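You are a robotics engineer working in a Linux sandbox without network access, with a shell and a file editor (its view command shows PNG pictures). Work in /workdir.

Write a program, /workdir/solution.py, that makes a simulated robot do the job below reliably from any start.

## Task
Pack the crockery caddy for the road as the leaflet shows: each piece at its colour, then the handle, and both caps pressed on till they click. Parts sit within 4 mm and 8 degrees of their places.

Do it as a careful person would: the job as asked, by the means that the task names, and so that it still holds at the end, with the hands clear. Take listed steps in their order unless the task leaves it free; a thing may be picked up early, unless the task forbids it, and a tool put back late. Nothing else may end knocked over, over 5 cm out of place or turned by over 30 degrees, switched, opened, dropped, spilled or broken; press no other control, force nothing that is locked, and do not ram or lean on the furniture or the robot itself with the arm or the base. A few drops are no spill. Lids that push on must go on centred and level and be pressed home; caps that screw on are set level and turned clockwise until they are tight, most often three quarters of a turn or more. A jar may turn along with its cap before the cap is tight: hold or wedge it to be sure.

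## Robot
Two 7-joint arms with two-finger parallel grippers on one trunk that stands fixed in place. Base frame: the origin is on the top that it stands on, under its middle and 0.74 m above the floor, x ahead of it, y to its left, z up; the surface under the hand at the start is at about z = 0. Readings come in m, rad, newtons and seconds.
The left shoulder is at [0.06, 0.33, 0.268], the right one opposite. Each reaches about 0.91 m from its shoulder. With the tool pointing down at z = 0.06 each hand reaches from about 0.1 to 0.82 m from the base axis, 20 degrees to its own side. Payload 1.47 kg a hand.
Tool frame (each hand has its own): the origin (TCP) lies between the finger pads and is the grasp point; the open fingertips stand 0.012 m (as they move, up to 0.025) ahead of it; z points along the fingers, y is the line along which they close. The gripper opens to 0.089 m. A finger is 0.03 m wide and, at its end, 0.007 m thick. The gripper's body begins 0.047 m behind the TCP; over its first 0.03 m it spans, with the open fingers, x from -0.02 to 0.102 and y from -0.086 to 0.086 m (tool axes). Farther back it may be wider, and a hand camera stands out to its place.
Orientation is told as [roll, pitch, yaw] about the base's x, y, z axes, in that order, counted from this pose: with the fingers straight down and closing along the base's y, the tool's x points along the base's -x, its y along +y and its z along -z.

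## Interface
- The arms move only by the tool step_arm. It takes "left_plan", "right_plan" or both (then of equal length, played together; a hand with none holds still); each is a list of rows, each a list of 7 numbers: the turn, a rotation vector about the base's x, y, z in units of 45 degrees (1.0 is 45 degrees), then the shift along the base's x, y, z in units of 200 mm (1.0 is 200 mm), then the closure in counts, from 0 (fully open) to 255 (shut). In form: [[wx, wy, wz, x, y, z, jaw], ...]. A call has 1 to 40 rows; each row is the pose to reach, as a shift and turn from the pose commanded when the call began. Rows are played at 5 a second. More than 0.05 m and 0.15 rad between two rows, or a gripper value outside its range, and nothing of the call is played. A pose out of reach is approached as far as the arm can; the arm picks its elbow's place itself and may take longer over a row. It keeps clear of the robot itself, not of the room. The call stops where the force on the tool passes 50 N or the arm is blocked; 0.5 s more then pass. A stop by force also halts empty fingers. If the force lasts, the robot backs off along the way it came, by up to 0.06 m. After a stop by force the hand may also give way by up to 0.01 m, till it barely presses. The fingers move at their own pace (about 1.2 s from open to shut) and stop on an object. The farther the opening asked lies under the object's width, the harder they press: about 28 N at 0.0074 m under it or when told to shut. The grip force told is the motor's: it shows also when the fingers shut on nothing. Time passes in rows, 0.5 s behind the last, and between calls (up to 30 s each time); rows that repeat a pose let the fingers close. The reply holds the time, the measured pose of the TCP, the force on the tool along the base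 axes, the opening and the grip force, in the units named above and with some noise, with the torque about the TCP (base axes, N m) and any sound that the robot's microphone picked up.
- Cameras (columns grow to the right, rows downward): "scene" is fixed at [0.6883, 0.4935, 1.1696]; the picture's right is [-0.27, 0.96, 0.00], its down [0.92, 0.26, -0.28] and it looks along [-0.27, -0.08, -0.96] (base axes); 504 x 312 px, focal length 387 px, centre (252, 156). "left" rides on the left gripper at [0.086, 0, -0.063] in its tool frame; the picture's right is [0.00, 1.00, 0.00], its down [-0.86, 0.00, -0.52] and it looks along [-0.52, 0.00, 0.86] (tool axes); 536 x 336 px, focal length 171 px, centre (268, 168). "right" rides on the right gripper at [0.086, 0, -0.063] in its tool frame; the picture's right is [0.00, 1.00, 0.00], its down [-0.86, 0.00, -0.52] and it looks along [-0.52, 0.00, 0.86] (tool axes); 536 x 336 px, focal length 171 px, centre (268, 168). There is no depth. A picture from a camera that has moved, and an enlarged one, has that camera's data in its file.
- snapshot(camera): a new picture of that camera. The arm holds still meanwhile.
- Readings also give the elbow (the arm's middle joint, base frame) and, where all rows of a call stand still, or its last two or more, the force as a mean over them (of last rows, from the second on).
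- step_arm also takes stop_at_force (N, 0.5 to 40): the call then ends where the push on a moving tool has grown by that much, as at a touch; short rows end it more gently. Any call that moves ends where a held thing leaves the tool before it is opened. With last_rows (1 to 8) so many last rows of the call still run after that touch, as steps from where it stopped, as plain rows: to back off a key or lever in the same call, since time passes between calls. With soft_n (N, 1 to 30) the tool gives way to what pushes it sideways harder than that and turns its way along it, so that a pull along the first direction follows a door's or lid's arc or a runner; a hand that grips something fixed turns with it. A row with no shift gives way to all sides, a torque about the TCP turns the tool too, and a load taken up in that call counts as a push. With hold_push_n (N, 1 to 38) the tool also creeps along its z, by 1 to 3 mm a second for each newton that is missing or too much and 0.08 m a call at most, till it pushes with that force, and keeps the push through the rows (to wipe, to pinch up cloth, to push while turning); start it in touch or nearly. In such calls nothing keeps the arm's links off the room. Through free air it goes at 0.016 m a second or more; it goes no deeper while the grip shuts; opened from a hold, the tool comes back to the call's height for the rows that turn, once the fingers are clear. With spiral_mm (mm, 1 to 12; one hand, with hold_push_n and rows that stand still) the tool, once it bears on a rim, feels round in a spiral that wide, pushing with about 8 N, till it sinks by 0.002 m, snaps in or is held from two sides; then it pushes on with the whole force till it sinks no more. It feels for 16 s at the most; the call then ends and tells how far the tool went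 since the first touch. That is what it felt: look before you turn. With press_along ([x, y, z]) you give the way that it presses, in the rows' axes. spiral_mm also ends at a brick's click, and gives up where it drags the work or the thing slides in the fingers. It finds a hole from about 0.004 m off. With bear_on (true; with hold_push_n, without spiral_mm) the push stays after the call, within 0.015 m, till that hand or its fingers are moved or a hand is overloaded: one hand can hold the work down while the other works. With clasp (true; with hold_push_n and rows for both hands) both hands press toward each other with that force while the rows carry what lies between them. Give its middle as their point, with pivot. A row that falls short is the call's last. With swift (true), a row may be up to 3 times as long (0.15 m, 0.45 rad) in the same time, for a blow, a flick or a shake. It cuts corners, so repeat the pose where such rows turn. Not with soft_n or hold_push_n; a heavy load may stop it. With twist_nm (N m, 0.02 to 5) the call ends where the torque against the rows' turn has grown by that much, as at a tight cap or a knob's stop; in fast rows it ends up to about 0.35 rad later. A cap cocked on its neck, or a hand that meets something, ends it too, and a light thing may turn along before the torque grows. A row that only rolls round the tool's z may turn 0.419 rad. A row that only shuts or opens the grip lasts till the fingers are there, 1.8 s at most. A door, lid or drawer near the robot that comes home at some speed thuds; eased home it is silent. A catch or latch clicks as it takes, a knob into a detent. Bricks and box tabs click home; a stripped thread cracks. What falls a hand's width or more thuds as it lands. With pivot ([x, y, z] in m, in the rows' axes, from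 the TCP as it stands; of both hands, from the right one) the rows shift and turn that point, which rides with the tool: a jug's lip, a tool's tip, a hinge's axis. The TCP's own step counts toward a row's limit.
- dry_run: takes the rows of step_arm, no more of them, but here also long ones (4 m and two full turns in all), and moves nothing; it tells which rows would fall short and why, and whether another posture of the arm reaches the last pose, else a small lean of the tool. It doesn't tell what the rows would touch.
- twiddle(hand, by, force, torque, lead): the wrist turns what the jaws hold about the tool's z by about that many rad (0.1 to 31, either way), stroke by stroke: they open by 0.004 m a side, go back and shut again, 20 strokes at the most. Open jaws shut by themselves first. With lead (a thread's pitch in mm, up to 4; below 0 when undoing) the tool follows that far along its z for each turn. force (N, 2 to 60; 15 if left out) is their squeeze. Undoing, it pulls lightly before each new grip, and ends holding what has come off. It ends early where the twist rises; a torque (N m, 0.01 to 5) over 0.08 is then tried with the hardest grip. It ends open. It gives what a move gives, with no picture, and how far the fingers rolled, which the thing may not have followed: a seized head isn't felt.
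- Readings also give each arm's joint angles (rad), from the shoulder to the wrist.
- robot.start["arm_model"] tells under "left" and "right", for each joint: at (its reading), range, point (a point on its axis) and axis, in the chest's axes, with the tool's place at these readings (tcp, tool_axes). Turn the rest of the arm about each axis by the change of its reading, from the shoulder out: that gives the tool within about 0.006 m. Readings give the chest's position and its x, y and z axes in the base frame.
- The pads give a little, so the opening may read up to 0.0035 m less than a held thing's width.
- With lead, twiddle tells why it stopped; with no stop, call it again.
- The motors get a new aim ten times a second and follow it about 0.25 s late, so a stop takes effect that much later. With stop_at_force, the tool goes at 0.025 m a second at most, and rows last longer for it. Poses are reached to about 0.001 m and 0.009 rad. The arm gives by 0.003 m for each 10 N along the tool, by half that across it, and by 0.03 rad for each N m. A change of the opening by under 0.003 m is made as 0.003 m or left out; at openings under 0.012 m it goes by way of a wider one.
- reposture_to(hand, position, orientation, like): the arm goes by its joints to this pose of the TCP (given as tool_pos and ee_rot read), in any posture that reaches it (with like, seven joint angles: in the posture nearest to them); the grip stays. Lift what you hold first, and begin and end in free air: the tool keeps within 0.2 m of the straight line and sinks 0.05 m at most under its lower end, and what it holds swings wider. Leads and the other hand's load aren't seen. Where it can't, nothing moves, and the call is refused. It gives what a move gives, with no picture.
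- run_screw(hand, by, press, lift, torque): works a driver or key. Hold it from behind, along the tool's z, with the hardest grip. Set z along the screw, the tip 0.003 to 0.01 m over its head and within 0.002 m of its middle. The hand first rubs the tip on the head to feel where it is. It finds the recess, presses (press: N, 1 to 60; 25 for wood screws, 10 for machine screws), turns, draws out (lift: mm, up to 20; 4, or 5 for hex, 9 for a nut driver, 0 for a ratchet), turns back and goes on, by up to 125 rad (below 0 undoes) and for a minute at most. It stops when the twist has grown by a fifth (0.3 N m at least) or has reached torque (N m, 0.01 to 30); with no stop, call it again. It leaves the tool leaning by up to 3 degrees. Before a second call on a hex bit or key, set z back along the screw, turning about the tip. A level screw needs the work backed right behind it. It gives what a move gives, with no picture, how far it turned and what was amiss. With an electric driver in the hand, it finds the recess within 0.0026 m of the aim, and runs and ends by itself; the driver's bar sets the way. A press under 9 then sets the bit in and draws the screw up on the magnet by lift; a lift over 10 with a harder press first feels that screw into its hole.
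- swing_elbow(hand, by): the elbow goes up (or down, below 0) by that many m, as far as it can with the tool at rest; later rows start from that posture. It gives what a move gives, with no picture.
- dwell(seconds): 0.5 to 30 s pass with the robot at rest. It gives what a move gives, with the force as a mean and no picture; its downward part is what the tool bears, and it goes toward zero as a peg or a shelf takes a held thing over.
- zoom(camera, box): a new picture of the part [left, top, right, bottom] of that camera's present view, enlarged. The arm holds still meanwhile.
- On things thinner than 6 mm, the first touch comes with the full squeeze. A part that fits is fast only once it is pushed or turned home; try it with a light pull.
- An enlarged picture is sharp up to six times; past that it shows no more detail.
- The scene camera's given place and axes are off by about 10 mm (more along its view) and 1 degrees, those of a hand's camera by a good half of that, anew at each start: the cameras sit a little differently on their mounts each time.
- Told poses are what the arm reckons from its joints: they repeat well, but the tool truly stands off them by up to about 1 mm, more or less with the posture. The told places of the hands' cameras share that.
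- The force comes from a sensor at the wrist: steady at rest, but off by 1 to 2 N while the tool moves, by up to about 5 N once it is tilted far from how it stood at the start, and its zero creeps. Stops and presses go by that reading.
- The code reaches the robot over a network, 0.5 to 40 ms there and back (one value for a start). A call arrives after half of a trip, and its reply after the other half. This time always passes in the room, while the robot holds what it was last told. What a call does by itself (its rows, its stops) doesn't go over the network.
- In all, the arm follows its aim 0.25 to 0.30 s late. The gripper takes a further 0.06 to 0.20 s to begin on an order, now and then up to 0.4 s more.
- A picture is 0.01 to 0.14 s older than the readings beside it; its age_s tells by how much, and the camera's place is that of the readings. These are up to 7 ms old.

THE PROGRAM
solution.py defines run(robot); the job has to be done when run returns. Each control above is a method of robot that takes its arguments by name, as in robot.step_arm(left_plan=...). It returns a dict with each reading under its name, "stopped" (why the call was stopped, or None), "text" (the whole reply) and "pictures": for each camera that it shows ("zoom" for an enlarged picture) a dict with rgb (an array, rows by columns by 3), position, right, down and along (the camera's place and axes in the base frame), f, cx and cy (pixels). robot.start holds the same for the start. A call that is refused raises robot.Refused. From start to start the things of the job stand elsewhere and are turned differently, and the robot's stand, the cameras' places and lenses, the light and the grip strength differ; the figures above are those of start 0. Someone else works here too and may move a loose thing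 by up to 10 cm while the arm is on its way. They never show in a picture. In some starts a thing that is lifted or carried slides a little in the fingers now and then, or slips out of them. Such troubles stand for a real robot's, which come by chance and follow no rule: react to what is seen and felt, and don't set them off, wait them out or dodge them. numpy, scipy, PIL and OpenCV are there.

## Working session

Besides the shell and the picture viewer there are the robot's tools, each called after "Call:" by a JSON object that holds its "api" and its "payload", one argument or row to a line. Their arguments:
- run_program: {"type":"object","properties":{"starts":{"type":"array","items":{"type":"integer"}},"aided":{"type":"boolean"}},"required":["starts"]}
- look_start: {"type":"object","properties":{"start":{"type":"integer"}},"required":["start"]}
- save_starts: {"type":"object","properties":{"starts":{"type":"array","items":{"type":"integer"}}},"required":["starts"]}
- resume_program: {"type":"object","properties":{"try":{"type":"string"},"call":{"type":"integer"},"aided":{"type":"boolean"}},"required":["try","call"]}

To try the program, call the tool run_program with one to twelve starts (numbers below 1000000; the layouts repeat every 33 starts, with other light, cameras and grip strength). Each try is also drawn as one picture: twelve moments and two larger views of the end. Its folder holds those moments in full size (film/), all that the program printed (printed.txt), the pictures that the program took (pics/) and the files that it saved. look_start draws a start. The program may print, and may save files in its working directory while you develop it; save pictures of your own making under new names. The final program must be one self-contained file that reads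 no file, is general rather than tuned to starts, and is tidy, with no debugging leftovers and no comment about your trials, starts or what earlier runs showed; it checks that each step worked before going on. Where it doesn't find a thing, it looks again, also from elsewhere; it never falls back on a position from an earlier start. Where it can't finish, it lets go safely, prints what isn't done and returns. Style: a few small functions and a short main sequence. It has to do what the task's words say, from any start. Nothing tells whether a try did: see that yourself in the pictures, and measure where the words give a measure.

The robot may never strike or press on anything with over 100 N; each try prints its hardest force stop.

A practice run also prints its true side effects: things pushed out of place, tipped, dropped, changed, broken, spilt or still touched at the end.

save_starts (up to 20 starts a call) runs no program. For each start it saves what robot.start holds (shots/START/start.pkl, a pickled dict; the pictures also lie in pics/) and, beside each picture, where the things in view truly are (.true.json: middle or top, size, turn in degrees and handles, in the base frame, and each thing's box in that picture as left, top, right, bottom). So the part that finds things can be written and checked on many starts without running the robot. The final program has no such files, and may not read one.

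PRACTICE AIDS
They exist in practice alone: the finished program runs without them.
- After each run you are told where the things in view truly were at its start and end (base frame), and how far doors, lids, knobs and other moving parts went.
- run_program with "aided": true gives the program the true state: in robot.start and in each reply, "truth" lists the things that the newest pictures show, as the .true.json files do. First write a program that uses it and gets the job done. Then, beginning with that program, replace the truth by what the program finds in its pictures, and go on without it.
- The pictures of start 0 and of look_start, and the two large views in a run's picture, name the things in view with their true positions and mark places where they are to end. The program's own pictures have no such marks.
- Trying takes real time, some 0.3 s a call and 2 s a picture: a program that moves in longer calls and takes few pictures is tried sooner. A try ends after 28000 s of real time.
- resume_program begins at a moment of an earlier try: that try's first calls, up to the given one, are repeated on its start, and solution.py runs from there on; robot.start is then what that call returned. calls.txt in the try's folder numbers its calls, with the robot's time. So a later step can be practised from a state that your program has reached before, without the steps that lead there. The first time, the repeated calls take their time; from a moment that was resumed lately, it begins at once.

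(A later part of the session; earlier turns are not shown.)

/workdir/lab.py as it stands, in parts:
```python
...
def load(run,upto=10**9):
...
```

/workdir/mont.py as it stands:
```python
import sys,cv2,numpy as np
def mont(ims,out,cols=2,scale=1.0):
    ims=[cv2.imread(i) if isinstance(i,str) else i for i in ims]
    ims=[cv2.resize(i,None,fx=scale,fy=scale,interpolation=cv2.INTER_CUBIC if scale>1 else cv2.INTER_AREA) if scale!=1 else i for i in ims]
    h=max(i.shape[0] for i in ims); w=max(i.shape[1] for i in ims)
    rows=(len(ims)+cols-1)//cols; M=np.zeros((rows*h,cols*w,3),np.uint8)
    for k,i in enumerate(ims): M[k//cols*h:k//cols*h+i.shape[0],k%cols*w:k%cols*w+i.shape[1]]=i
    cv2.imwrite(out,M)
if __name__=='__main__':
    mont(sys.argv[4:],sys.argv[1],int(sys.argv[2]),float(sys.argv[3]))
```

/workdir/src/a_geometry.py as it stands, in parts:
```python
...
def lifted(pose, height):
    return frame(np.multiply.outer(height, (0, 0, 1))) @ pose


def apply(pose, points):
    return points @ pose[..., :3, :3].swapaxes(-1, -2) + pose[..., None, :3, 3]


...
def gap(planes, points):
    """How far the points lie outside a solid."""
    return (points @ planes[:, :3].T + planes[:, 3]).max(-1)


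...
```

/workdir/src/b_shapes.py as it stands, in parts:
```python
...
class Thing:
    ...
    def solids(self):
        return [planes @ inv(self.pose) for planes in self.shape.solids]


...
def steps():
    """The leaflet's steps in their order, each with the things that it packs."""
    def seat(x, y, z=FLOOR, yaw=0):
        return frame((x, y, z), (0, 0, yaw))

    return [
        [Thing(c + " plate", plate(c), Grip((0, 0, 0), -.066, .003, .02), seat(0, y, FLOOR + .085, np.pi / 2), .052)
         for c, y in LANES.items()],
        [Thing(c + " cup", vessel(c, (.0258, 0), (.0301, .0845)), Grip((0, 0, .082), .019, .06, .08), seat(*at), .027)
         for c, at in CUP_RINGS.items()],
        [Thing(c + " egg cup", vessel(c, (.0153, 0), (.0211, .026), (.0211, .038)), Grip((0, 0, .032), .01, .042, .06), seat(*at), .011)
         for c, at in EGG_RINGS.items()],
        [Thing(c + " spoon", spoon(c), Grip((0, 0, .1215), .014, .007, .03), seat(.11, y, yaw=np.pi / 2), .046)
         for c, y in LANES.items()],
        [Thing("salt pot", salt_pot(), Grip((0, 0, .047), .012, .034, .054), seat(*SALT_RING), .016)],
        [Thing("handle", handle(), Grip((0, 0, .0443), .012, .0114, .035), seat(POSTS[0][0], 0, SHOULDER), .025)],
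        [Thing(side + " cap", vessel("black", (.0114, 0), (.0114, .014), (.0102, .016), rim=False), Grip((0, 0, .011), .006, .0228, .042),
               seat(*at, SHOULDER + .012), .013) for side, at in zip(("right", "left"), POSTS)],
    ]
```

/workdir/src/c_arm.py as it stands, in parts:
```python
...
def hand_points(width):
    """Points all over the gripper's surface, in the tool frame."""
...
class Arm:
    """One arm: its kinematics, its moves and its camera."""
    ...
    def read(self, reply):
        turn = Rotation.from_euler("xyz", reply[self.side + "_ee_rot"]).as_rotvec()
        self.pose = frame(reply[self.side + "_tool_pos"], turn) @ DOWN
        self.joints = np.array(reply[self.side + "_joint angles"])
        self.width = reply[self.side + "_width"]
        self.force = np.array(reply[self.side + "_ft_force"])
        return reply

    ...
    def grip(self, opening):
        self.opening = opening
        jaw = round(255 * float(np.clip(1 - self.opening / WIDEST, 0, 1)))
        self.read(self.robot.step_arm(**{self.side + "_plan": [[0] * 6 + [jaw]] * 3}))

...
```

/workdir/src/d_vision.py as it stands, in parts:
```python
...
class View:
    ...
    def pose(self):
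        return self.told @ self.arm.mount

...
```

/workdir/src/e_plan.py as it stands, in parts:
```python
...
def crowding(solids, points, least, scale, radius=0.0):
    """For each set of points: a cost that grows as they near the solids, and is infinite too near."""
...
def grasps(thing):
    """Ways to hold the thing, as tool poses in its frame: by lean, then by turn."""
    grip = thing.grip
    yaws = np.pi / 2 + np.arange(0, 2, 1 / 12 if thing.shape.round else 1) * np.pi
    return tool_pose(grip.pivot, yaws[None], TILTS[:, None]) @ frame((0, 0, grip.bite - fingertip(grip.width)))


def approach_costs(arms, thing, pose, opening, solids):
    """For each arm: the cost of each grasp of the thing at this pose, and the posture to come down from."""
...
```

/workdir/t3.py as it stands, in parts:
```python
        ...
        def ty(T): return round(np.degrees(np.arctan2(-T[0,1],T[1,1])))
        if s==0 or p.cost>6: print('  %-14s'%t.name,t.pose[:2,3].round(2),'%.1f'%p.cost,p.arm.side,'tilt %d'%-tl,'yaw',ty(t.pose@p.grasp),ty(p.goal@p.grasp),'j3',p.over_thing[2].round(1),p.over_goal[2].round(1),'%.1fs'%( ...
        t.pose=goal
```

```bash
cd /workdir && sed -i 's/Grip((0, 0, 0), -.066, .003, .02)/Grip((.0055, 0, 0), -.066, .003, .02)/' src/b_shapes.py && cat >> t3.py <<'E'
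E
python3 - <<'E'
s=open('/workdir/t3.py').read()
s=s.replace("        t.pose=goal\n","""        if p.cost>99 and os.environ.get('D'):
            named=[(k.name+str(i),x) for k in fixed+parts if k is not t for i,x in enumerate(k.solids())]+[('room%d'%i,x) for i,x in enumerate(ROOM)]+[('foot',arms[0].foot)]
            for what,pose,op in(('take',t.pose,t.grip.opening),('put',goal,t.grip.width+.008)):
                C=list(approach_costs(arms,t,pose,op,[x for n,x in named[:-1]]))[0][0]; print('    ',what,C.min(1).round(1))
                if not np.isfinite(C).any():
                    for tools in (pose@grasps(t))[::2]:
                        g=np.array([gap(x,apply(tools,hand_points(op))).min(1) for n,x in named]); j=g.min(0).argmax(); print('       ',j,named[g[:,j].argmin()][0],g[:,j].min().round(4),end=';')
                    print()
        t.pose=goal
""").replace("if s==0 or p.cost>6","if p.cost>6")
open('/workdir/t3.py','w').write(s)
E
D=1 python3 t3.py 0
```

```text
start 0
  red plate      [0.36 0.05] inf left tilt 48 yaw -173 -180 j3 0.0 0.0 0.3s
     take [inf inf inf inf inf inf inf inf inf inf inf]
        1 blue plate0 0.0082;        0 blue plate0 0.0081;        0 green plate0 0.0081;        1 green plate0 0.0081;        1 blue plate0 0.0081;        0 blue plate0 0.0082;
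     put [0.  0.1 0.2 0.9 4.9 inf 5.9 2.2 1.1 2.3 1.6]
  yellow plate   [ 0.37 -0.02] inf left tilt 48 yaw -173 -180 j3 0.0 0.0 0.2s
     take [1.5 1.4 1.3 1.3 1.3 1.4 1.3 1.3 1.3 1.4 1.5]
     put [inf inf inf inf inf inf inf inf inf inf inf]
        0 red plate0 0.0097;        0 red plate0 0.0105;        0 red plate0 0.0108;        0 red plate0 0.0108;        1 red plate0 0.0105;        1 red plate0 0.0097;
  green plate    [0.35 0.09] inf left tilt 48 yaw -173 -180 j3 -0.8 0.0 0.2s
     take [2.  1.9 1.9 1.9 1.8 2.  1.8 2.  2.1 2.2 2.5]
     put [inf inf inf inf inf inf inf inf inf inf inf]
        0 yellow plate0 0.0097;        0 yellow plate0 0.0105;        0 yellow plate0 0.0108;        1 yellow plate0 0.0108;        1 yellow plate0 0.0105;        1 yellow plate0 0.0097;
  blue plate     [0.36 0.01] inf left tilt 48 yaw -173 -180 j3 0.4 0.0 0.2s
     take [1.1 0.7 0.6 0.7 0.8 1.  0.8 0.7 0.8 0.9 1.1]
     put [inf inf inf inf inf inf inf inf inf inf inf]
        0 green plate0 0.0097;        0 green plate0 0.0105;        0 caddy14 0.0045;        1 caddy14 0.0045;        1 green plate0 0.0105;        1 green plate0 0.0097;
  blue cup       [0.31 0.66] inf left tilt 48 yaw 103 90 j3 0.0 0.0 0.7s
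     take [1.  0.8 0.7 0.8 0.9 1.4 1.  0.8 0.8 0.8 0.9]
     put [inf inf inf inf inf inf inf inf inf inf inf]
        13 green cup0 -0.0021;        12 green cup0 -0.0026;        15 red spoon1 0.003;        6 blue plate1 -0.0011;        0 green cup0 -0.0026;        1 green cup0 -0.0021;
  red spoon      [0.14 0.42] inf left tilt 48 yaw 142 -180 j3 0.0 -0.8 0.2s
     take [inf inf inf inf inf inf inf inf inf inf inf]
        0 green plate1 -0.0054;        1 leaflet0 -0.0032;        0 blue plate0 0.0009;        1 foot 0.0015;        1 foot 0.0039;        0 leaflet0 0.001;
     put [1.8 1.9 1.8 1.8 2.  2.7 3.1 3.1 inf 3.4 3.2]
  yellow spoon   [0.5  0.58] inf left tilt 48 yaw 75 -180 j3 0.0 0.0 0.1s
     take [2.2 1.7 1.8 1.8 1.7 1.8 1.7 1.8 1.8 1.7 2.2]
     put [inf inf inf inf inf inf inf inf inf inf inf]
        0 red spoon1 -0.0003;        0 red spoon1 0.0006;        1 red spoon1 -0.0;        0 red spoon1 -0.0;        0 red spoon1 0.0006;        1 red spoon1 -0.0003;
  green spoon    [0.38 0.71] inf left tilt 48 yaw -92 -180 j3 0.0 0.0 0.1s
     take [0.9 0.8 0.7 0.8 0.9 1.1 0.9 0.8 0.7 0.8 0.9]
     put [inf inf inf inf inf inf inf inf inf inf inf]
        0 yellow spoon1 -0.0003;        0 yellow spoon1 0.0006;        0 yellow spoon1 -0.0;        0 yellow spoon1 -0.0;        0 yellow spoon1 0.0006;        1 yellow spoon1 -0.0003;
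  blue spoon     [0.5  0.64] inf left tilt 48 yaw -137 -180 j3 0.0 0.0 0.1s
     take [inf 1.5 1.8 inf 1.3 1.1 1.1 0.9 0.8 1.5 inf]
     put [inf inf inf inf inf inf inf inf inf inf inf]
        0 green spoon1 -0.0003;        0 green spoon1 0.0006;        0 green spoon1 -0.0;        0 green spoon1 -0.0;        0 green spoon1 0.0006;        1 green spoon1 -0.0003;
  salt pot       [0.26 0.73] 8.4 left tilt -48 yaw -169 -15 j3 0.0 -1.2 0.9s
  handle         [0.5  0.31] 7.8 left tilt 38 yaw -99 90 j3 0.0 -0.4 0.4s
  right cap      [0.54 0.52] 10.6 left tilt 9 yaw -127 90 j3 0.0 -0.4 0.9s
  left cap       [0.49 0.49] 13.6 left tilt 0 yaw 177 -90 j3 0.4 0.4 1.0s
```

```bash
cd /workdir && cat > t4.py <<'E'
from lab import *
S=steps(); a,b=S[0][:2]; a.pose=a.seat; b.pose=b.seat
tools=(b.pose@grasps(b)).reshape(-1,4,4)
print(tools[10])
for rise,w in[(0,.011),(.05,.011),(0,.003)]:
    P=apply(lifted(tools,rise),hand_points(w))
    print([gap(x,P).min(1)[8:13].round(4) for x in a.solids()], crowding(a.solids(),P,.001,.006)[8:13])
robot=types.SimpleNamespace(start=pickle.load(open(f'shots/0/start.pkl','rb'))); arm=Arm(robot,'left')
print(a.solids()[0])
E
python3 t4.py
```

```text
[[ 1.     -0.      0.      0.    ]
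 [-0.     -1.      0.     -0.0125]
 [ 0.      0.     -1.      0.182 ]
 [ 0.      0.      0.      1.    ]]
[array([0.0108, 0.0108, 0.0105, 0.0105, 0.0108]), array([0.0115, 0.0115, 0.0115, 0.0115, 0.0115])] [0.3692 0.3692 0.3807 0.3807 0.3692]
[array([0.0301, 0.0301, 0.03  , 0.03  , 0.0301]), array([0.0205, 0.0205, 0.0205, 0.0205, 0.0205])] [0.0466 0.0466 0.0467 0.0467 0.0466]
[array([0.0125, 0.0125, 0.0125, 0.0125, 0.0125]), array([0.0155, 0.0155, 0.0155, 0.0155, 0.0155])] [0.2363 0.2363 0.2363 0.2363 0.2363]
[[-0.     -1.      0.     -0.05  ]
 [ 0.9808 -0.     -0.1951 -0.0665]
 [ 0.9808 -0.      0.1951 -0.1022]
 [ 0.8315 -0.     -0.5556 -0.0335]
 [ 0.8315 -0.      0.5556 -0.1352]
 [ 0.5556 -0.     -0.8315 -0.0083]
 [ 0.5556 -0.      0.8315 -0.1604]
 [ 0.1951 -0.     -0.9808  0.0054]
 [ 0.1951 -0.      0.9808 -0.1741]
 [-0.1951  0.     -0.9808  0.0054]
 [-0.1951  0.      0.9808 -0.1741]
 [-0.5556  0.     -0.8315 -0.0083]
 [-0.5556  0.      0.8315 -0.1604]
 [-0.8315  0.     -0.5556 -0.0335]
 [-0.8315  0.      0.5556 -0.1352]
 [-0.9808  0.     -0.1951 -0.0665]
 [-0.9808  0.      0.1951 -0.1022]
 [ 0.      1.      0.      0.047 ]]
```

```bash
cd /workdir && ls && wc -l src/* && cat src/a_geometry.py src/b_shapes.py
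```

```text
caddy_fit.pkl
cal16.pkl
devlib.py
e1.py
e2.py
e3.py
fit2.py
fit3.py
fit4.py
fit5.py
fit6.py
fit7.py
fit8.py
fit9.py
fit_caddy.py
kin.py
kin_test.py
lab.py
mont.py
pics
rect.py
runs
shots
showlog.py
solution.py
src
start0
t.py
t2.py
t3.py
t4.py
v
vis.py
   91 src/a_geometry.py
  156 src/b_shapes.py
  121 src/c_arm.py
  183 src/d_vision.py
   26 src/dev.py
  101 src/e_plan.py
   18 src/x_survey.py
  696 total
"""Packs the crockery caddy: plates, cups, egg cups, spoons, salt pot, handle and two caps.

Things are found by fitting their outlines to the hand cameras' pictures. Grasps and paths are
chosen against a model of all that stands on the table. Lengths are in m, angles in rad, and a
pose is a 4 x 4 matrix in the base frame.
"""
from dataclasses import dataclass
from functools import cache

import cv2
import numpy as np
from numpy.linalg import inv, norm
from scipy.spatial import ConvexHull
from scipy.spatial.transform import Rotation


class Trouble(Exception):
    """A step did not work."""


# ---------------------------------------------------------------- geometry

def frame(at=(0, 0, 0), turn=(0, 0, 0)):
    """The pose (or poses) with this origin and rotation vector."""
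    at, turn = np.broadcast_arrays(np.array(at, float), np.array(turn, float))
    pose = np.tile(np.eye(4), at.shape[:-1] + (1, 1))
    pose[..., :3, :3] = Rotation.from_rotvec(turn.reshape(-1, 3).copy()).as_matrix().reshape(at.shape + (3,))
    pose[..., :3, 3] = at
    return pose


def spin(axis, angles):
    return frame(turn=np.multiply.outer(angles, np.eye(3)["xyz".index(axis)]))


def lifted(pose, height):
    return frame(np.multiply.outer(height, (0, 0, 1))) @ pose


def apply(pose, points):
    return points @ pose[..., :3, :3].swapaxes(-1, -2) + pose[..., None, :3, 3]


def offset(start, end):
    """The shift and the turn, along the base's axes, that lead from one pose to another."""
    turn = Rotation.from_matrix(end[..., :3, :3] @ start[..., :3, :3].swapaxes(-1, -2))
    return end[..., :3, 3] - start[..., :3, 3], turn.as_rotvec()


def moved(pose, shift, turn):
    result = frame(turn=turn) @ pose
    result[..., :3, 3] = pose[..., :3, 3] + shift
    return result


def box(xs, ys, zs):
    return np.stack(np.meshgrid(xs, ys, zs, indexing="ij"), -1).reshape(-1, 3).astype(float)


def lathe(*profile, at=(0, 0), n=60):
    """Points on the circles (radius, height) round an upright axis."""
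    a = np.arange(n) * 2 * np.pi / n
    return np.vstack([np.c_[at[0] + r * np.cos(a), at[1] + r * np.sin(a), np.full(n, z)] for r, z in profile])


def solid(points):
    """The convex hull of the points, as the planes of its faces."""
    return np.unique(ConvexHull(points).equations.round(6), axis=0)


def column(radius, bottom, top, at=(0, 0)):
    return solid(lathe((radius * 1.02, bottom), (radius * 1.02, top), at=at, n=12))


def gap(planes, points):
    """How far the points lie outside a solid."""
    return (points @ planes[:, :3].T + planes[:, 3]).max(-1)


def hidden(solids, eye, points):
    """Which of the points lie behind one of the solids, seen from the eye."""
    result = np.zeros(len(points), bool)
    rays = points - eye
    reach = 1 - .003 / norm(rays, axis=1)
    for planes in solids:
        rate = rays @ planes[:, :3].T + 1e-12
        cross = -(planes[:, :3] @ eye + planes[:, 3]) / rate
        enter = np.where(rate < 0, cross, 0).max(1)
        result |= enter < np.minimum(np.where(rate > 0, cross, 1).min(1), reach)
    return result


# ---------------------------------------------------------------- the things of the job

COLOURS = ("red", "yellow", "green", "blue")
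LANES = {colour: (k - 1.5) * .036 for k, colour in enumerate(COLOURS)}
CUP_RINGS = dict(red=(-.0487, -.1249), yellow=(.0251, -.1249), green=(.0251, .1249), blue=(-.0487, .1249))
EGG_RINGS = dict(red=(.155, -.1249), yellow=(.097, -.1249), green=(.097, .1249), blue=(.155, .1249))
SALT_RING, POSTS = (.157, 0), ((-.012, -.084), (-.012, .084))
FLOOR, SHOULDER, PIN_TIP = .0065, .181, .2055


@dataclass
class Shape:
    """How a kind of thing looks and what room it takes, in its own frame."""
    outlines: list          # (points, colour): convex features whose edges show in a picture
    solids: list            # convex bodies
    marks: list             # (points, colour, weight): where a colour speaks for or against the thing
    round: bool = False     # turning it about its z changes nothing

    @property
    def points(self):
        return np.vstack([points for points, _ in self.outlines])

    @property
    def middle(self):
        return (self.points.min(0, keepdims=True) + self.points.max(0)) / 2


@dataclass
class Grip:
    """How a kind of thing is taken: the fingers close along its x and may lean about the pivot."""
    pivot: tuple
    bite: float             # how far the fingertips go past the pivot
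    width: float
    opening: float


@dataclass(eq=False)
class Thing:
    name: str
    shape: Shape
    grip: Grip = None
    seat: np.ndarray = None     # its place, in the caddy's frame
    entry: float = 0            # how far above its place it first meets the caddy
    pose: np.ndarray = None
    packed: bool = False

    def solids(self):
        return [planes @ inv(self.pose) for planes in self.shape.solids]


def vessel(colour, *profile, rim=True):
    """A round thing with this outer profile, from the foot to the top."""
    (foot, _), (radius, height) = profile[0], max(profile)
    height = profile[-1][1]
    outlines = [(lathe(*profile), colour)] + rim * [(lathe(profile[-1]), colour)]
    marks = [(lathe((.6 * foot, .3 * height), (.7 * radius, .9 * height), n=8), colour, 1),
             (lathe((foot + .01, 0), (radius + .008, height), n=8), colour, -1)]
    return Shape(outlines, [column(radius, 0, height)], marks, round=True)


def on_edge(points):
    """Points laid out round z, stood up round x."""
    return points[:, (2, 1, 0)]


def plate(colour):
    rim = on_edge(lathe((.085, .007), (.085, .004), n=120))
    upper = on_edge(lathe((.079, .005), n=24))
    upper = upper[upper[:, 2] > .03]
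    solids = [solid(on_edge(lathe(*faces, n=16))) for faces in [((.086, .007), (.086, .004)), ((.062, .004), (.046, -.007))]]
    return Shape([(rim, colour)], solids, [(upper, colour, 1), (upper * (1, 1.2, 1.2), colour, -1)])


def spoon(colour):
    stem = vessel(colour, (.0058, 0), (.0058, .0765), rim=False)
    bowl = on_edge(lathe(*[(k, .0034 - .0074 * (1 - k * k)) for k in (1, .8, .55, .2)], n=40))
    bowl = bowl * (1, .016, .0243) + (0, 0, .1215)
    marks = [(box([0], [0], np.linspace(.01, .07, 7)), colour, 1), (lathe((.014, .02), (.014, .06), n=8), colour, -1)]
    return Shape(stem.outlines + [(bowl, "any")],
                 [column(.006, 0, .1), solid(box((-.004, .004), (-.016, .016), (.097, .146)))], marks)


def salt_pot():
    lid = (.0171, .048), (.0171, .055), (.0132, .061)
    outlines = [(lathe(*profile), "any") for profile in (lid, lid[2:], ((.017, 0), lid[0]))]
    marks = [(lathe((.007, .061), n=6), "grey", 1), (lathe((.03, .061), (.03, 0), n=8), "grey", -1)]
    return Shape(outlines, [column(.017, 0, .062)], marks, round=True)


def handle():
    bar, arch = box((-.0127, .0127), (-.1, .1), (0, .0118)), lathe((.0057, -.04), (.0057, .04))[:, (0, 2, 1)] + (0, 0, .0443)
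    holes = [(lathe((.0052, .0118), at=(0, y)), "black") for y in (-.084, .084)]
    marks = [(box([0], np.linspace(-.04, .04, 7), [.044]), "black", 1), (box((-.014, .014), (-.03, .03), [.044]), "black", -1),
             (box((-.006, .006), (-.095, -.07, .07, .095), [.012]), "wood", 1)]
    return Shape([(bar, "wood"), (arch, "black")] + holes,
                 [solid(bar), solid(box((-.006, .006), (-.058, .058), (0, .05)))], marks)


def caddy():
    rings = ([(at, .0318, .0335, colour) for colour, at in CUP_RINGS.items()]
             + [(at, .0206, .0175, colour) for colour, at in EGG_RINGS.items()] + [(SALT_RING, .0212, .022, "white")])
    outlines = [(lathe((r, z), at=at), colour) for at, r, z, colour in rings]
    for colour, y in LANES.items():
        for xs, z in [((.1229, .1289), .0523), ((.0833, .086), .0582), ((-.086, -.0833), .0582)]:
            outlines.append((box(xs, (y - .011, y + .011), [z]), colour))
    solids = [solid(box(*spans)) for spans in [((-.087, .182), (-.165, .165), (0, FLOOR)),
                                               ((-.086, .086), (-.072, .072), (0, .058)),
                                               ((.086, .132), (-.072, .072), (0, .052))]]
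    solids += [column(r - .002, 0, z - .001, at) for at, r, z, _ in rings]
    solids += [column(r, 0, z, at) for at in POSTS for r, z in [(.007, SHOULDER), (.0045, PIN_TIP)]]
    marks = [(lathe((r - .002, z), at=at, n=10), colour, 1) for at, r, z, colour in rings[:8]]
    marks.append((box(np.linspace(-.07, .16, 5), np.linspace(-.07, .07, 4), [.03]), "grey", 3))
    return Shape(outlines, solids, marks)


def stand():
    body = box((-.022, .022), (-.072, .072), (0, .047))
    marks = [(box((-.015, .015), np.linspace(-.066, .066, 7), [.047]), "white", 1),
             (box((-.035, .035), np.linspace(-.085, .085, 7), [.047]), "white", -1)]
    return Shape([(body, "any"), (body[1::2], "white")], [solid(body)], marks)


def leaflet():
    lean = spin("y", -np.pi / 6)
    face = apply(lean, box([0], (-.2126, .2126), (0, .33)))
    marks = [(apply(lean, box([0], np.linspace(-w, w, 9), zs)), "paper", weight)
             for w, zs, weight in [(.2, (.012, .16, .32), 1), (.24, (.345,), -.5)]]
    marks += [(apply(lean, box([0], (-.23, .23), np.linspace(.02, .3, 5))), "paper", -.5),
              (box([.015], np.linspace(-.2, .2, 9), [0]), "paper", -.5)]
    return Shape([(face, "any")], [solid(np.r_[face, face * (1, 1, 0)])], marks)


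RACK = Shape([], [solid(box((-.073, .073), (-.087, .087), (0, .056)))], [])


def steps():
    """The leaflet's steps in their order, each with the things that it packs."""
    def seat(x, y, z=FLOOR, yaw=0):
        return frame((x, y, z), (0, 0, yaw))

    return [
        [Thing(c + " plate", plate(c), Grip((.0055, 0, 0), -.066, .003, .02), seat(0, y, FLOOR + .085, np.pi / 2), .052)
         for c, y in LANES.items()],
        [Thing(c + " cup", vessel(c, (.0258, 0), (.0301, .0845)), Grip((0, 0, .082), .019, .06, .08), seat(*at), .027)
         for c, at in CUP_RINGS.items()],
        [Thing(c + " egg cup", vessel(c, (.0153, 0), (.0211, .026), (.0211, .038)), Grip((0, 0, .032), .01, .042, .06), seat(*at), .011)
         for c, at in EGG_RINGS.items()],
        [Thing(c + " spoon", spoon(c), Grip((0, 0, .1215), .014, .007, .03), seat(.11, y, yaw=np.pi / 2), .046)
         for c, y in LANES.items()],
        [Thing("salt pot", salt_pot(), Grip((0, 0, .047), .012, .034, .054), seat(*SALT_RING), .016)],
        [Thing("handle", handle(), Grip((0, 0, .0443), .012, .0114, .035), seat(POSTS[0][0], 0, SHOULDER), .025)],
        [Thing(side + " cap", vessel("black", (.0114, 0), (.0114, .014), (.0102, .016), rim=False), Grip((0, 0, .011), .006, .0228, .042),
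               seat(*at, SHOULDER + .012), .013) for side, at in zip(("right", "left"), POSTS)],
    ]
```

```bash
cd /workdir && cat src/c_arm.py src/e_plan.py src/dev.py src/x_survey.py
```

```text
# ---------------------------------------------------------------- arms

DOWN = np.diag([-1., 1, -1, 1])
WIDEST = .0888


def tool_pose(at, yaw, tilt=0.0):
    return frame(at) @ spin("z", yaw) @ spin("y", tilt) @ DOWN


def fingertip(width):
    """How far the fingertips stand ahead of the TCP at this opening."""
    return np.sqrt(.055 ** 2 - (width / 2 - .009) ** 2) - .030


def hand_blocks(width):
    """Fingers and body of the gripper, each as the corners of its far and its near face."""
    tip, half = fingertip(width), width / 2
    blocks = [(box((-.015, .015), (s * half, s * (half + .007)), [tip]),
               box((-.017, .017), (s * half, s * (half + .034)), [tip - .06])) for s in (-1, 1)]
    for xs, y, zs in [((-.02, .02), half + .042, (-.045, -.085)), ((-.038, .038), .054, (-.075, -.16)),
                      ((.04, .103), .022, (-.047, -.12)), ((-.056, -.04), .02, (-.07, -.12))]:
        blocks.append(tuple(box(xs, (-y, y), [z]) for z in zs))
    return blocks


@cache
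def hand_points(width):
    """Points all over the gripper's surface, in the tool frame."""
    points = []
    for far, near in hand_blocks(width):
        corners = np.array([far, near]).reshape(2, 2, 2, 3)
        sides = near[2] - near[0], near[1] - near[0], near[0] - far[0]
        grid = box(*[np.linspace(0, 1, int(norm(side) / .012) + 2) for side in sides])
        u, v, w = (np.c_[1 - t, t] for t in grid[(grid % 1 == 0).any(1)].T)
        points.append(np.einsum("ni,nj,nk,kijc->nc", u, v, w, corners))
    return np.vstack(points)


class Arm:
    """One arm: its kinematics, its moves and its camera."""

    def __init__(self, robot, side):
        self.robot, self.side = robot, side
        model, chest = robot.start["arm_model"][side], np.array(robot.start["chest position"])
        self.zero, self.limits = np.array(model["at"]), np.array(model["range"])
        self.points = np.array(model["point"]) + chest
        self.axes = model["axis"] / norm(model["axis"], axis=1, keepdims=True)
        self.rest = frame(model["tcp"] + chest)
        self.rest[:3, :3] = np.transpose(model["tool_axes"])
        self.foot = column(.062, 0, .34, self.points[0])
        self.mount = np.eye(4)      # from the camera's told pose to its true one
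        self.gain = np.ones(3, np.float32)
        self.opening = WIDEST       # as last asked
        self.read(robot.start)

    def read(self, reply):
        turn = Rotation.from_euler("xyz", reply[self.side + "_ee_rot"]).as_rotvec()
        self.pose = frame(reply[self.side + "_tool_pos"], turn) @ DOWN
        self.joints = np.array(reply[self.side + "_joint angles"])
        self.width = reply[self.side + "_width"]
        self.force = np.array(reply[self.side + "_ft_force"])
        return reply

    def forward(self, joints):
        """For each row of joint angles: the tool's pose, and a point and the axis of each joint."""
        chain, points, axes = np.tile(np.eye(4), (len(joints), 1, 1)), [], []
        for point, axis, angles in zip(self.points, self.axes, (joints - self.zero).T):
            points.append(chain[:, :3, :3] @ point + chain[:, :3, 3])
            axes.append(chain[:, :3, :3] @ axis)
            chain = chain @ frame(point, np.outer(angles, axis)) @ frame(-point)
        return chain @ self.rest, np.stack(points, 1), np.stack(axes, 1)

    def follow(self, joints, poses, free=np.ones(7), steps=12):
        """The joint angles that small steps lead to, and by how much they miss the poses."""
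        for _ in range(steps):
            reached, points, axes = self.forward(joints)
            shift, turn = offset(reached, poses)
            miss = np.c_[shift, .3 * turn]
            rates = np.concatenate([np.cross(axes, reached[:, None, :3, 3] - points), .3 * axes], 2) * free[:, None]
            step = (rates @ np.linalg.solve(rates.swapaxes(1, 2) @ rates + 1e-5 * np.eye(6), miss[..., None]))[..., 0]
            joints = joints + step / np.maximum(1, abs(step).max(1, keepdims=True) / .3)
        return joints, norm(miss, axis=1)

    def posture(self, poses, swing=0.0):
        """Joint angles for the poses with the elbow swung aside by that much, and their miss."""
        wrist = poses[:, :3, 3] - .247 * poses[:, :3, 2] - self.points[0]
        bearing = np.arctan2(wrist[:, 1], wrist[:, 0])
        yaw, way = np.arctan2(-poses[:, 0, 1], poses[:, 1, 1]), np.sign(self.axes[0, 2])
        joints = np.tile([0, -.2, 0, 2., 0, 1.3, 0], (len(poses), 1))
        joints[:, 0], joints[:, 2] = way * bearing - swing, swing
        joints[:, 6] = way * (np.pi - (yaw - bearing) % (2 * np.pi))
        joints, miss = self.follow(joints, poses, np.arange(7) != 2, 16)
        joints[:, 6] = (joints[:, 6] + np.pi) % (2 * np.pi) - np.pi
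        return joints, miss

    def move(self, pose, opening=None, stride=.045, **options):
        """Goes straight to the pose; tells why it stopped on the way, if it did."""
        self.opening = self.opening if opening is None else opening
        shift, turn = offset(self.pose, pose)
        count = int(max(norm(shift) / stride, norm(turn) / .13)) + 1
        jaw = round(255 * float(np.clip(1 - self.opening / WIDEST, 0, 1)))
        rows = [np.r_[turn * k / (np.pi / 4), shift * k / .2].tolist() + [jaw]
                for k in np.arange(1, count + 1) / count]
        self.reply = self.read(self.robot.step_arm(**{self.side + "_plan": rows + rows[-1:]}, **options))
        return self.reply["stopped"]

    def grip(self, opening):
        self.opening = opening
        jaw = round(255 * float(np.clip(1 - self.opening / WIDEST, 0, 1)))
        self.read(self.robot.step_arm(**{self.side + "_plan": [[0] * 6 + [jaw]] * 3}))

    def swing(self, joints):
        """Goes by the joints to this posture; tells why it stopped on the way, if it did."""
        pose = self.forward(joints[None])[0][0]
        turn = Rotation.from_matrix((pose @ DOWN)[:3, :3]).as_euler("xyz")
        self.reply = self.read(self.robot.reposture_to(hand=self.side, position=pose[:3, 3].tolist(),
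                                                       orientation=turn.tolist(), like=joints.tolist()))
        return self.reply["stopped"]


# ---------------------------------------------------------------- planning

ROOM = [solid(box(*spans)) for spans in [((-1, 1), (-1.5, 1.5), (-1, 0)),           # the table
                                         ((-1, -.19), (-1.5, 1.5), (0, 2)),         # the wall behind it
                                         ((-.14, .042), (-.042, .042), (0, .11)),   # the robot's clamp
                                         ((-.08, -.01), (-.03, .03), (0, 2))]]      # and its pole
TILTS = np.arange(-5, 6) * .17
SWINGS = np.array([0, -.4, .4, -.8, .8, -1.2, 1.2])
TRAVEL = .23        # hand and load travel above this height


def crowding(solids, points, least, scale, radius=0.0):
    """For each set of points: a cost that grows as they near the solids, and is infinite too near."""
    cost = np.zeros(len(points))
    if len(points):
        centres = points.mean(1)
        spread = norm(points - centres[:, None], axis=2).max() + np.max(radius) + least + 5 * scale
        for planes in solids:
            near = (gap(planes, centres) < spread) & np.isfinite(cost)
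            room = (gap(planes, points[near]) - radius).min(1) - least
            cost[near] += np.where(room > 0, np.exp(-abs(room) / scale), np.inf)
    return cost


def link_cost(arm, joints, solids):
    """The cost of each posture: the links near solids or the arm's own foot, the joints near their ends."""
    tool, points, axes = arm.forward(joints)
    shoulder, upper, elbow, wrist, hand = points[:, (0, 2, 3, 4, 6)].swapaxes(0, 1)
    forearm = wrist - axes[:, 4] * ((wrist - elbow) * axes[:, 4]).sum(1, keepdims=True) * .65
    balls = np.stack([.7 * shoulder + .3 * upper, .4 * shoulder + .6 * upper, upper, elbow, forearm,
                      (forearm + wrist) / 2, wrist, hand, hand + .07 * tool[:, :3, 2]], 1)
    radii = np.array([.058, .058, .06, .068, .055, .05, .06, .052, .045])
    play = np.minimum(joints - arm.limits[:, 0], arm.limits[:, 1] - joints).min(1)
    return (3 * crowding(solids, balls, .008, .015, radii) + 3 * crowding([arm.foot], balls[:, 5:], .02, .02, radii[5:])
            + np.where(play > .1, 3 * np.exp(-abs(play) / .15), np.inf))


def above(thing, pose, tools):
    """The tool poses raised to where the hand and the thing in it can travel."""
    lowest = np.minimum(apply(tools, hand_points(thing.grip.width))[..., 2].min(-1), apply(pose, thing.shape.points)[:, 2].min())
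    return lifted(tools, np.maximum(TRAVEL - lowest, .04))


def grasps(thing):
    """Ways to hold the thing, as tool poses in its frame: by lean, then by turn."""
    grip = thing.grip
    yaws = np.pi / 2 + np.arange(0, 2, 1 / 12 if thing.shape.round else 1) * np.pi
    return tool_pose(grip.pivot, yaws[None], TILTS[:, None]) @ frame((0, 0, grip.bite - fingertip(grip.width)))


def approach_costs(arms, thing, pose, opening, solids):
    """For each arm: the cost of each grasp of the thing at this pose, and the posture to come down from."""
    tools = (pose @ grasps(thing)).reshape(-1, 4, 4)
    cost = np.where(tools[:, 2, 2] < -.5, 0, np.inf)
    for rise, width in [(0, opening), (.05, opening), (0, thing.grip.width)]:
        ok = np.isfinite(cost)
        points = apply(lifted(tools[ok], rise), hand_points(width))
        cost[ok] += crowding(solids + [arm.foot for arm in arms], points, .001, .006)
    ok = np.flatnonzero(np.isfinite(cost))
    for arm in arms:
        costs, postures = np.full(len(tools), np.inf), np.zeros((len(tools), 7))
        if len(ok) and norm(pose[:2, 3] - arm.points[0, :2]) < .8:
            low, swing = np.repeat(tools[ok], len(SWINGS), 0), np.tile(SWINGS, len(ok))
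            high = above(thing, pose, low)
            start, miss = arm.posture(high, swing)
            total, joints = np.where(miss < 1e-4, .6 * abs(swing), np.inf), start.copy()
            for part in np.linspace(0, 1, 4):
                go = np.isfinite(total)
                if go.any():
                    joints[go], miss = arm.follow(joints[go], (high + part * (low - high))[go], steps=4)
                    total[go] += np.where(miss < 1e-4, link_cost(arm, joints[go], solids) / 3, np.inf)
            best = total.reshape(len(ok), -1).argmin(1) + np.arange(len(ok)) * len(SWINGS)
            costs[ok], postures[ok] = cost[ok] + total[best], start[best]
        yield costs.reshape(len(TILTS), -1), postures.reshape(len(TILTS), -1, 7)


@dataclass
class Plan:
    cost: float
    arm: Arm
    grasp: np.ndarray       # the tool's pose in the thing's frame
    over_thing: np.ndarray  # the postures from which the hand comes down
    over_goal: np.ndarray
    goal: np.ndarray


def plan_move(arms, thing, goal, solids):
    """The best way to take the thing from where it is to the goal."""
    plans, ways = [], grasps(thing)
    takes = approach_costs(arms, thing, thing.pose, thing.grip.opening, solids)
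    puts = approach_costs(arms, thing, goal, thing.grip.width + .008, solids)
    for arm, (take, over_thing), (put, over_goal) in zip(arms, takes, puts):
        cost = take[:, :, None] + put[:, None] + 2 * TILTS[:, None, None] ** 2
        if not thing.shape.round:
            cost += np.where(np.eye(cost.shape[1]), 0, np.inf)
        tilt, i, j = np.unravel_index(cost.argmin(), cost.shape)
        plans.append(Plan(cost.min(), arm, ways[tilt, i], over_thing[tilt, i], over_goal[tilt, j],
                          goal @ ways[tilt, j] @ inv(ways[tilt, i])))
    return min(plans, key=lambda plan: plan.cost)


# ================================================================ practice logging
import pickle as _pickle, time as _time, traceback as _tb
_LOG = []
class _Spy:
    def __init__(s, robot):
        s._r = robot; s.start = robot.start; s.Refused = robot.Refused
        _LOG.append(('start', {}, robot.start, _time.time()))
    def __getattr__(s, name):
        f = getattr(s._r, name)
        def call(**k):
            try:
                r = f(**k)
            except s._r.Refused as e:
                _LOG.append((name, k, {'refused': str(e)}, _time.time())); print('REFUSED', len(_LOG) - 1, name, str(e)[:200]); raise
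            _LOG.append((name, k, r, _time.time()))
            return r
        return call
_run = run
def run(robot):
    try:
        _run(_Spy(robot))
    except Exception:
        print(_tb.format_exc()[-1500:])
    finally:
        _pickle.dump(_LOG, open('log.pkl', 'wb'))
def run(robot):
    L,R=Arm(robot,'left'),Arm(robot,'right')
    def go(a,at,yaw,tilt):
        q,m=a.posture(tool_pose(at,yaw,tilt)[None]); P=a.forward(q)[1][0]
        assert m[0]<1e-3 and P[:,0].min()>-.11,(at,m,P)
        s=a.swing(q[0]); 
        if s: print('stopped',at,s)
    def look(a):
        robot.snapshot(camera=a.side)
        for b in ([20,0,288,168],[248,0,516,168],[134,110,402,278]): robot.zoom(camera=a.side,box=b)
    for a in (L,R): a.move(lifted(a.pose,max(0,.37-a.pose[2,3])))
    go(L,(.33,.70,.36),-1.9,0)
    for p in [((.36,-.12,.28),-2.9,.1),((.30,.10,.28),-4.5,0),((.33,.20,.28),-3.0,-.2),((.28,.22,.28),-1.4,.35),((.27,.12,.28),.2,0),((.25,-.05,.30),-1.5,.2)]:
        go(R,*p); look(R)
    go(R,(.40,-.45,.36),-2.8,0)
    for p in [((.28,.72,.32),-1.57,.2),((.42,.62,.30),-3.14,0),((.38,.47,.30),-4.7,0),((.40,.18,.30),-4.7,0),((.42,0,.30),-3.6,0),((.43,.30,.28),-3.14,0),((.38,.42,.30),-1.3,0)]:
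        go(L,*p); look(L)
    robot.snapshot(camera='scene')
```

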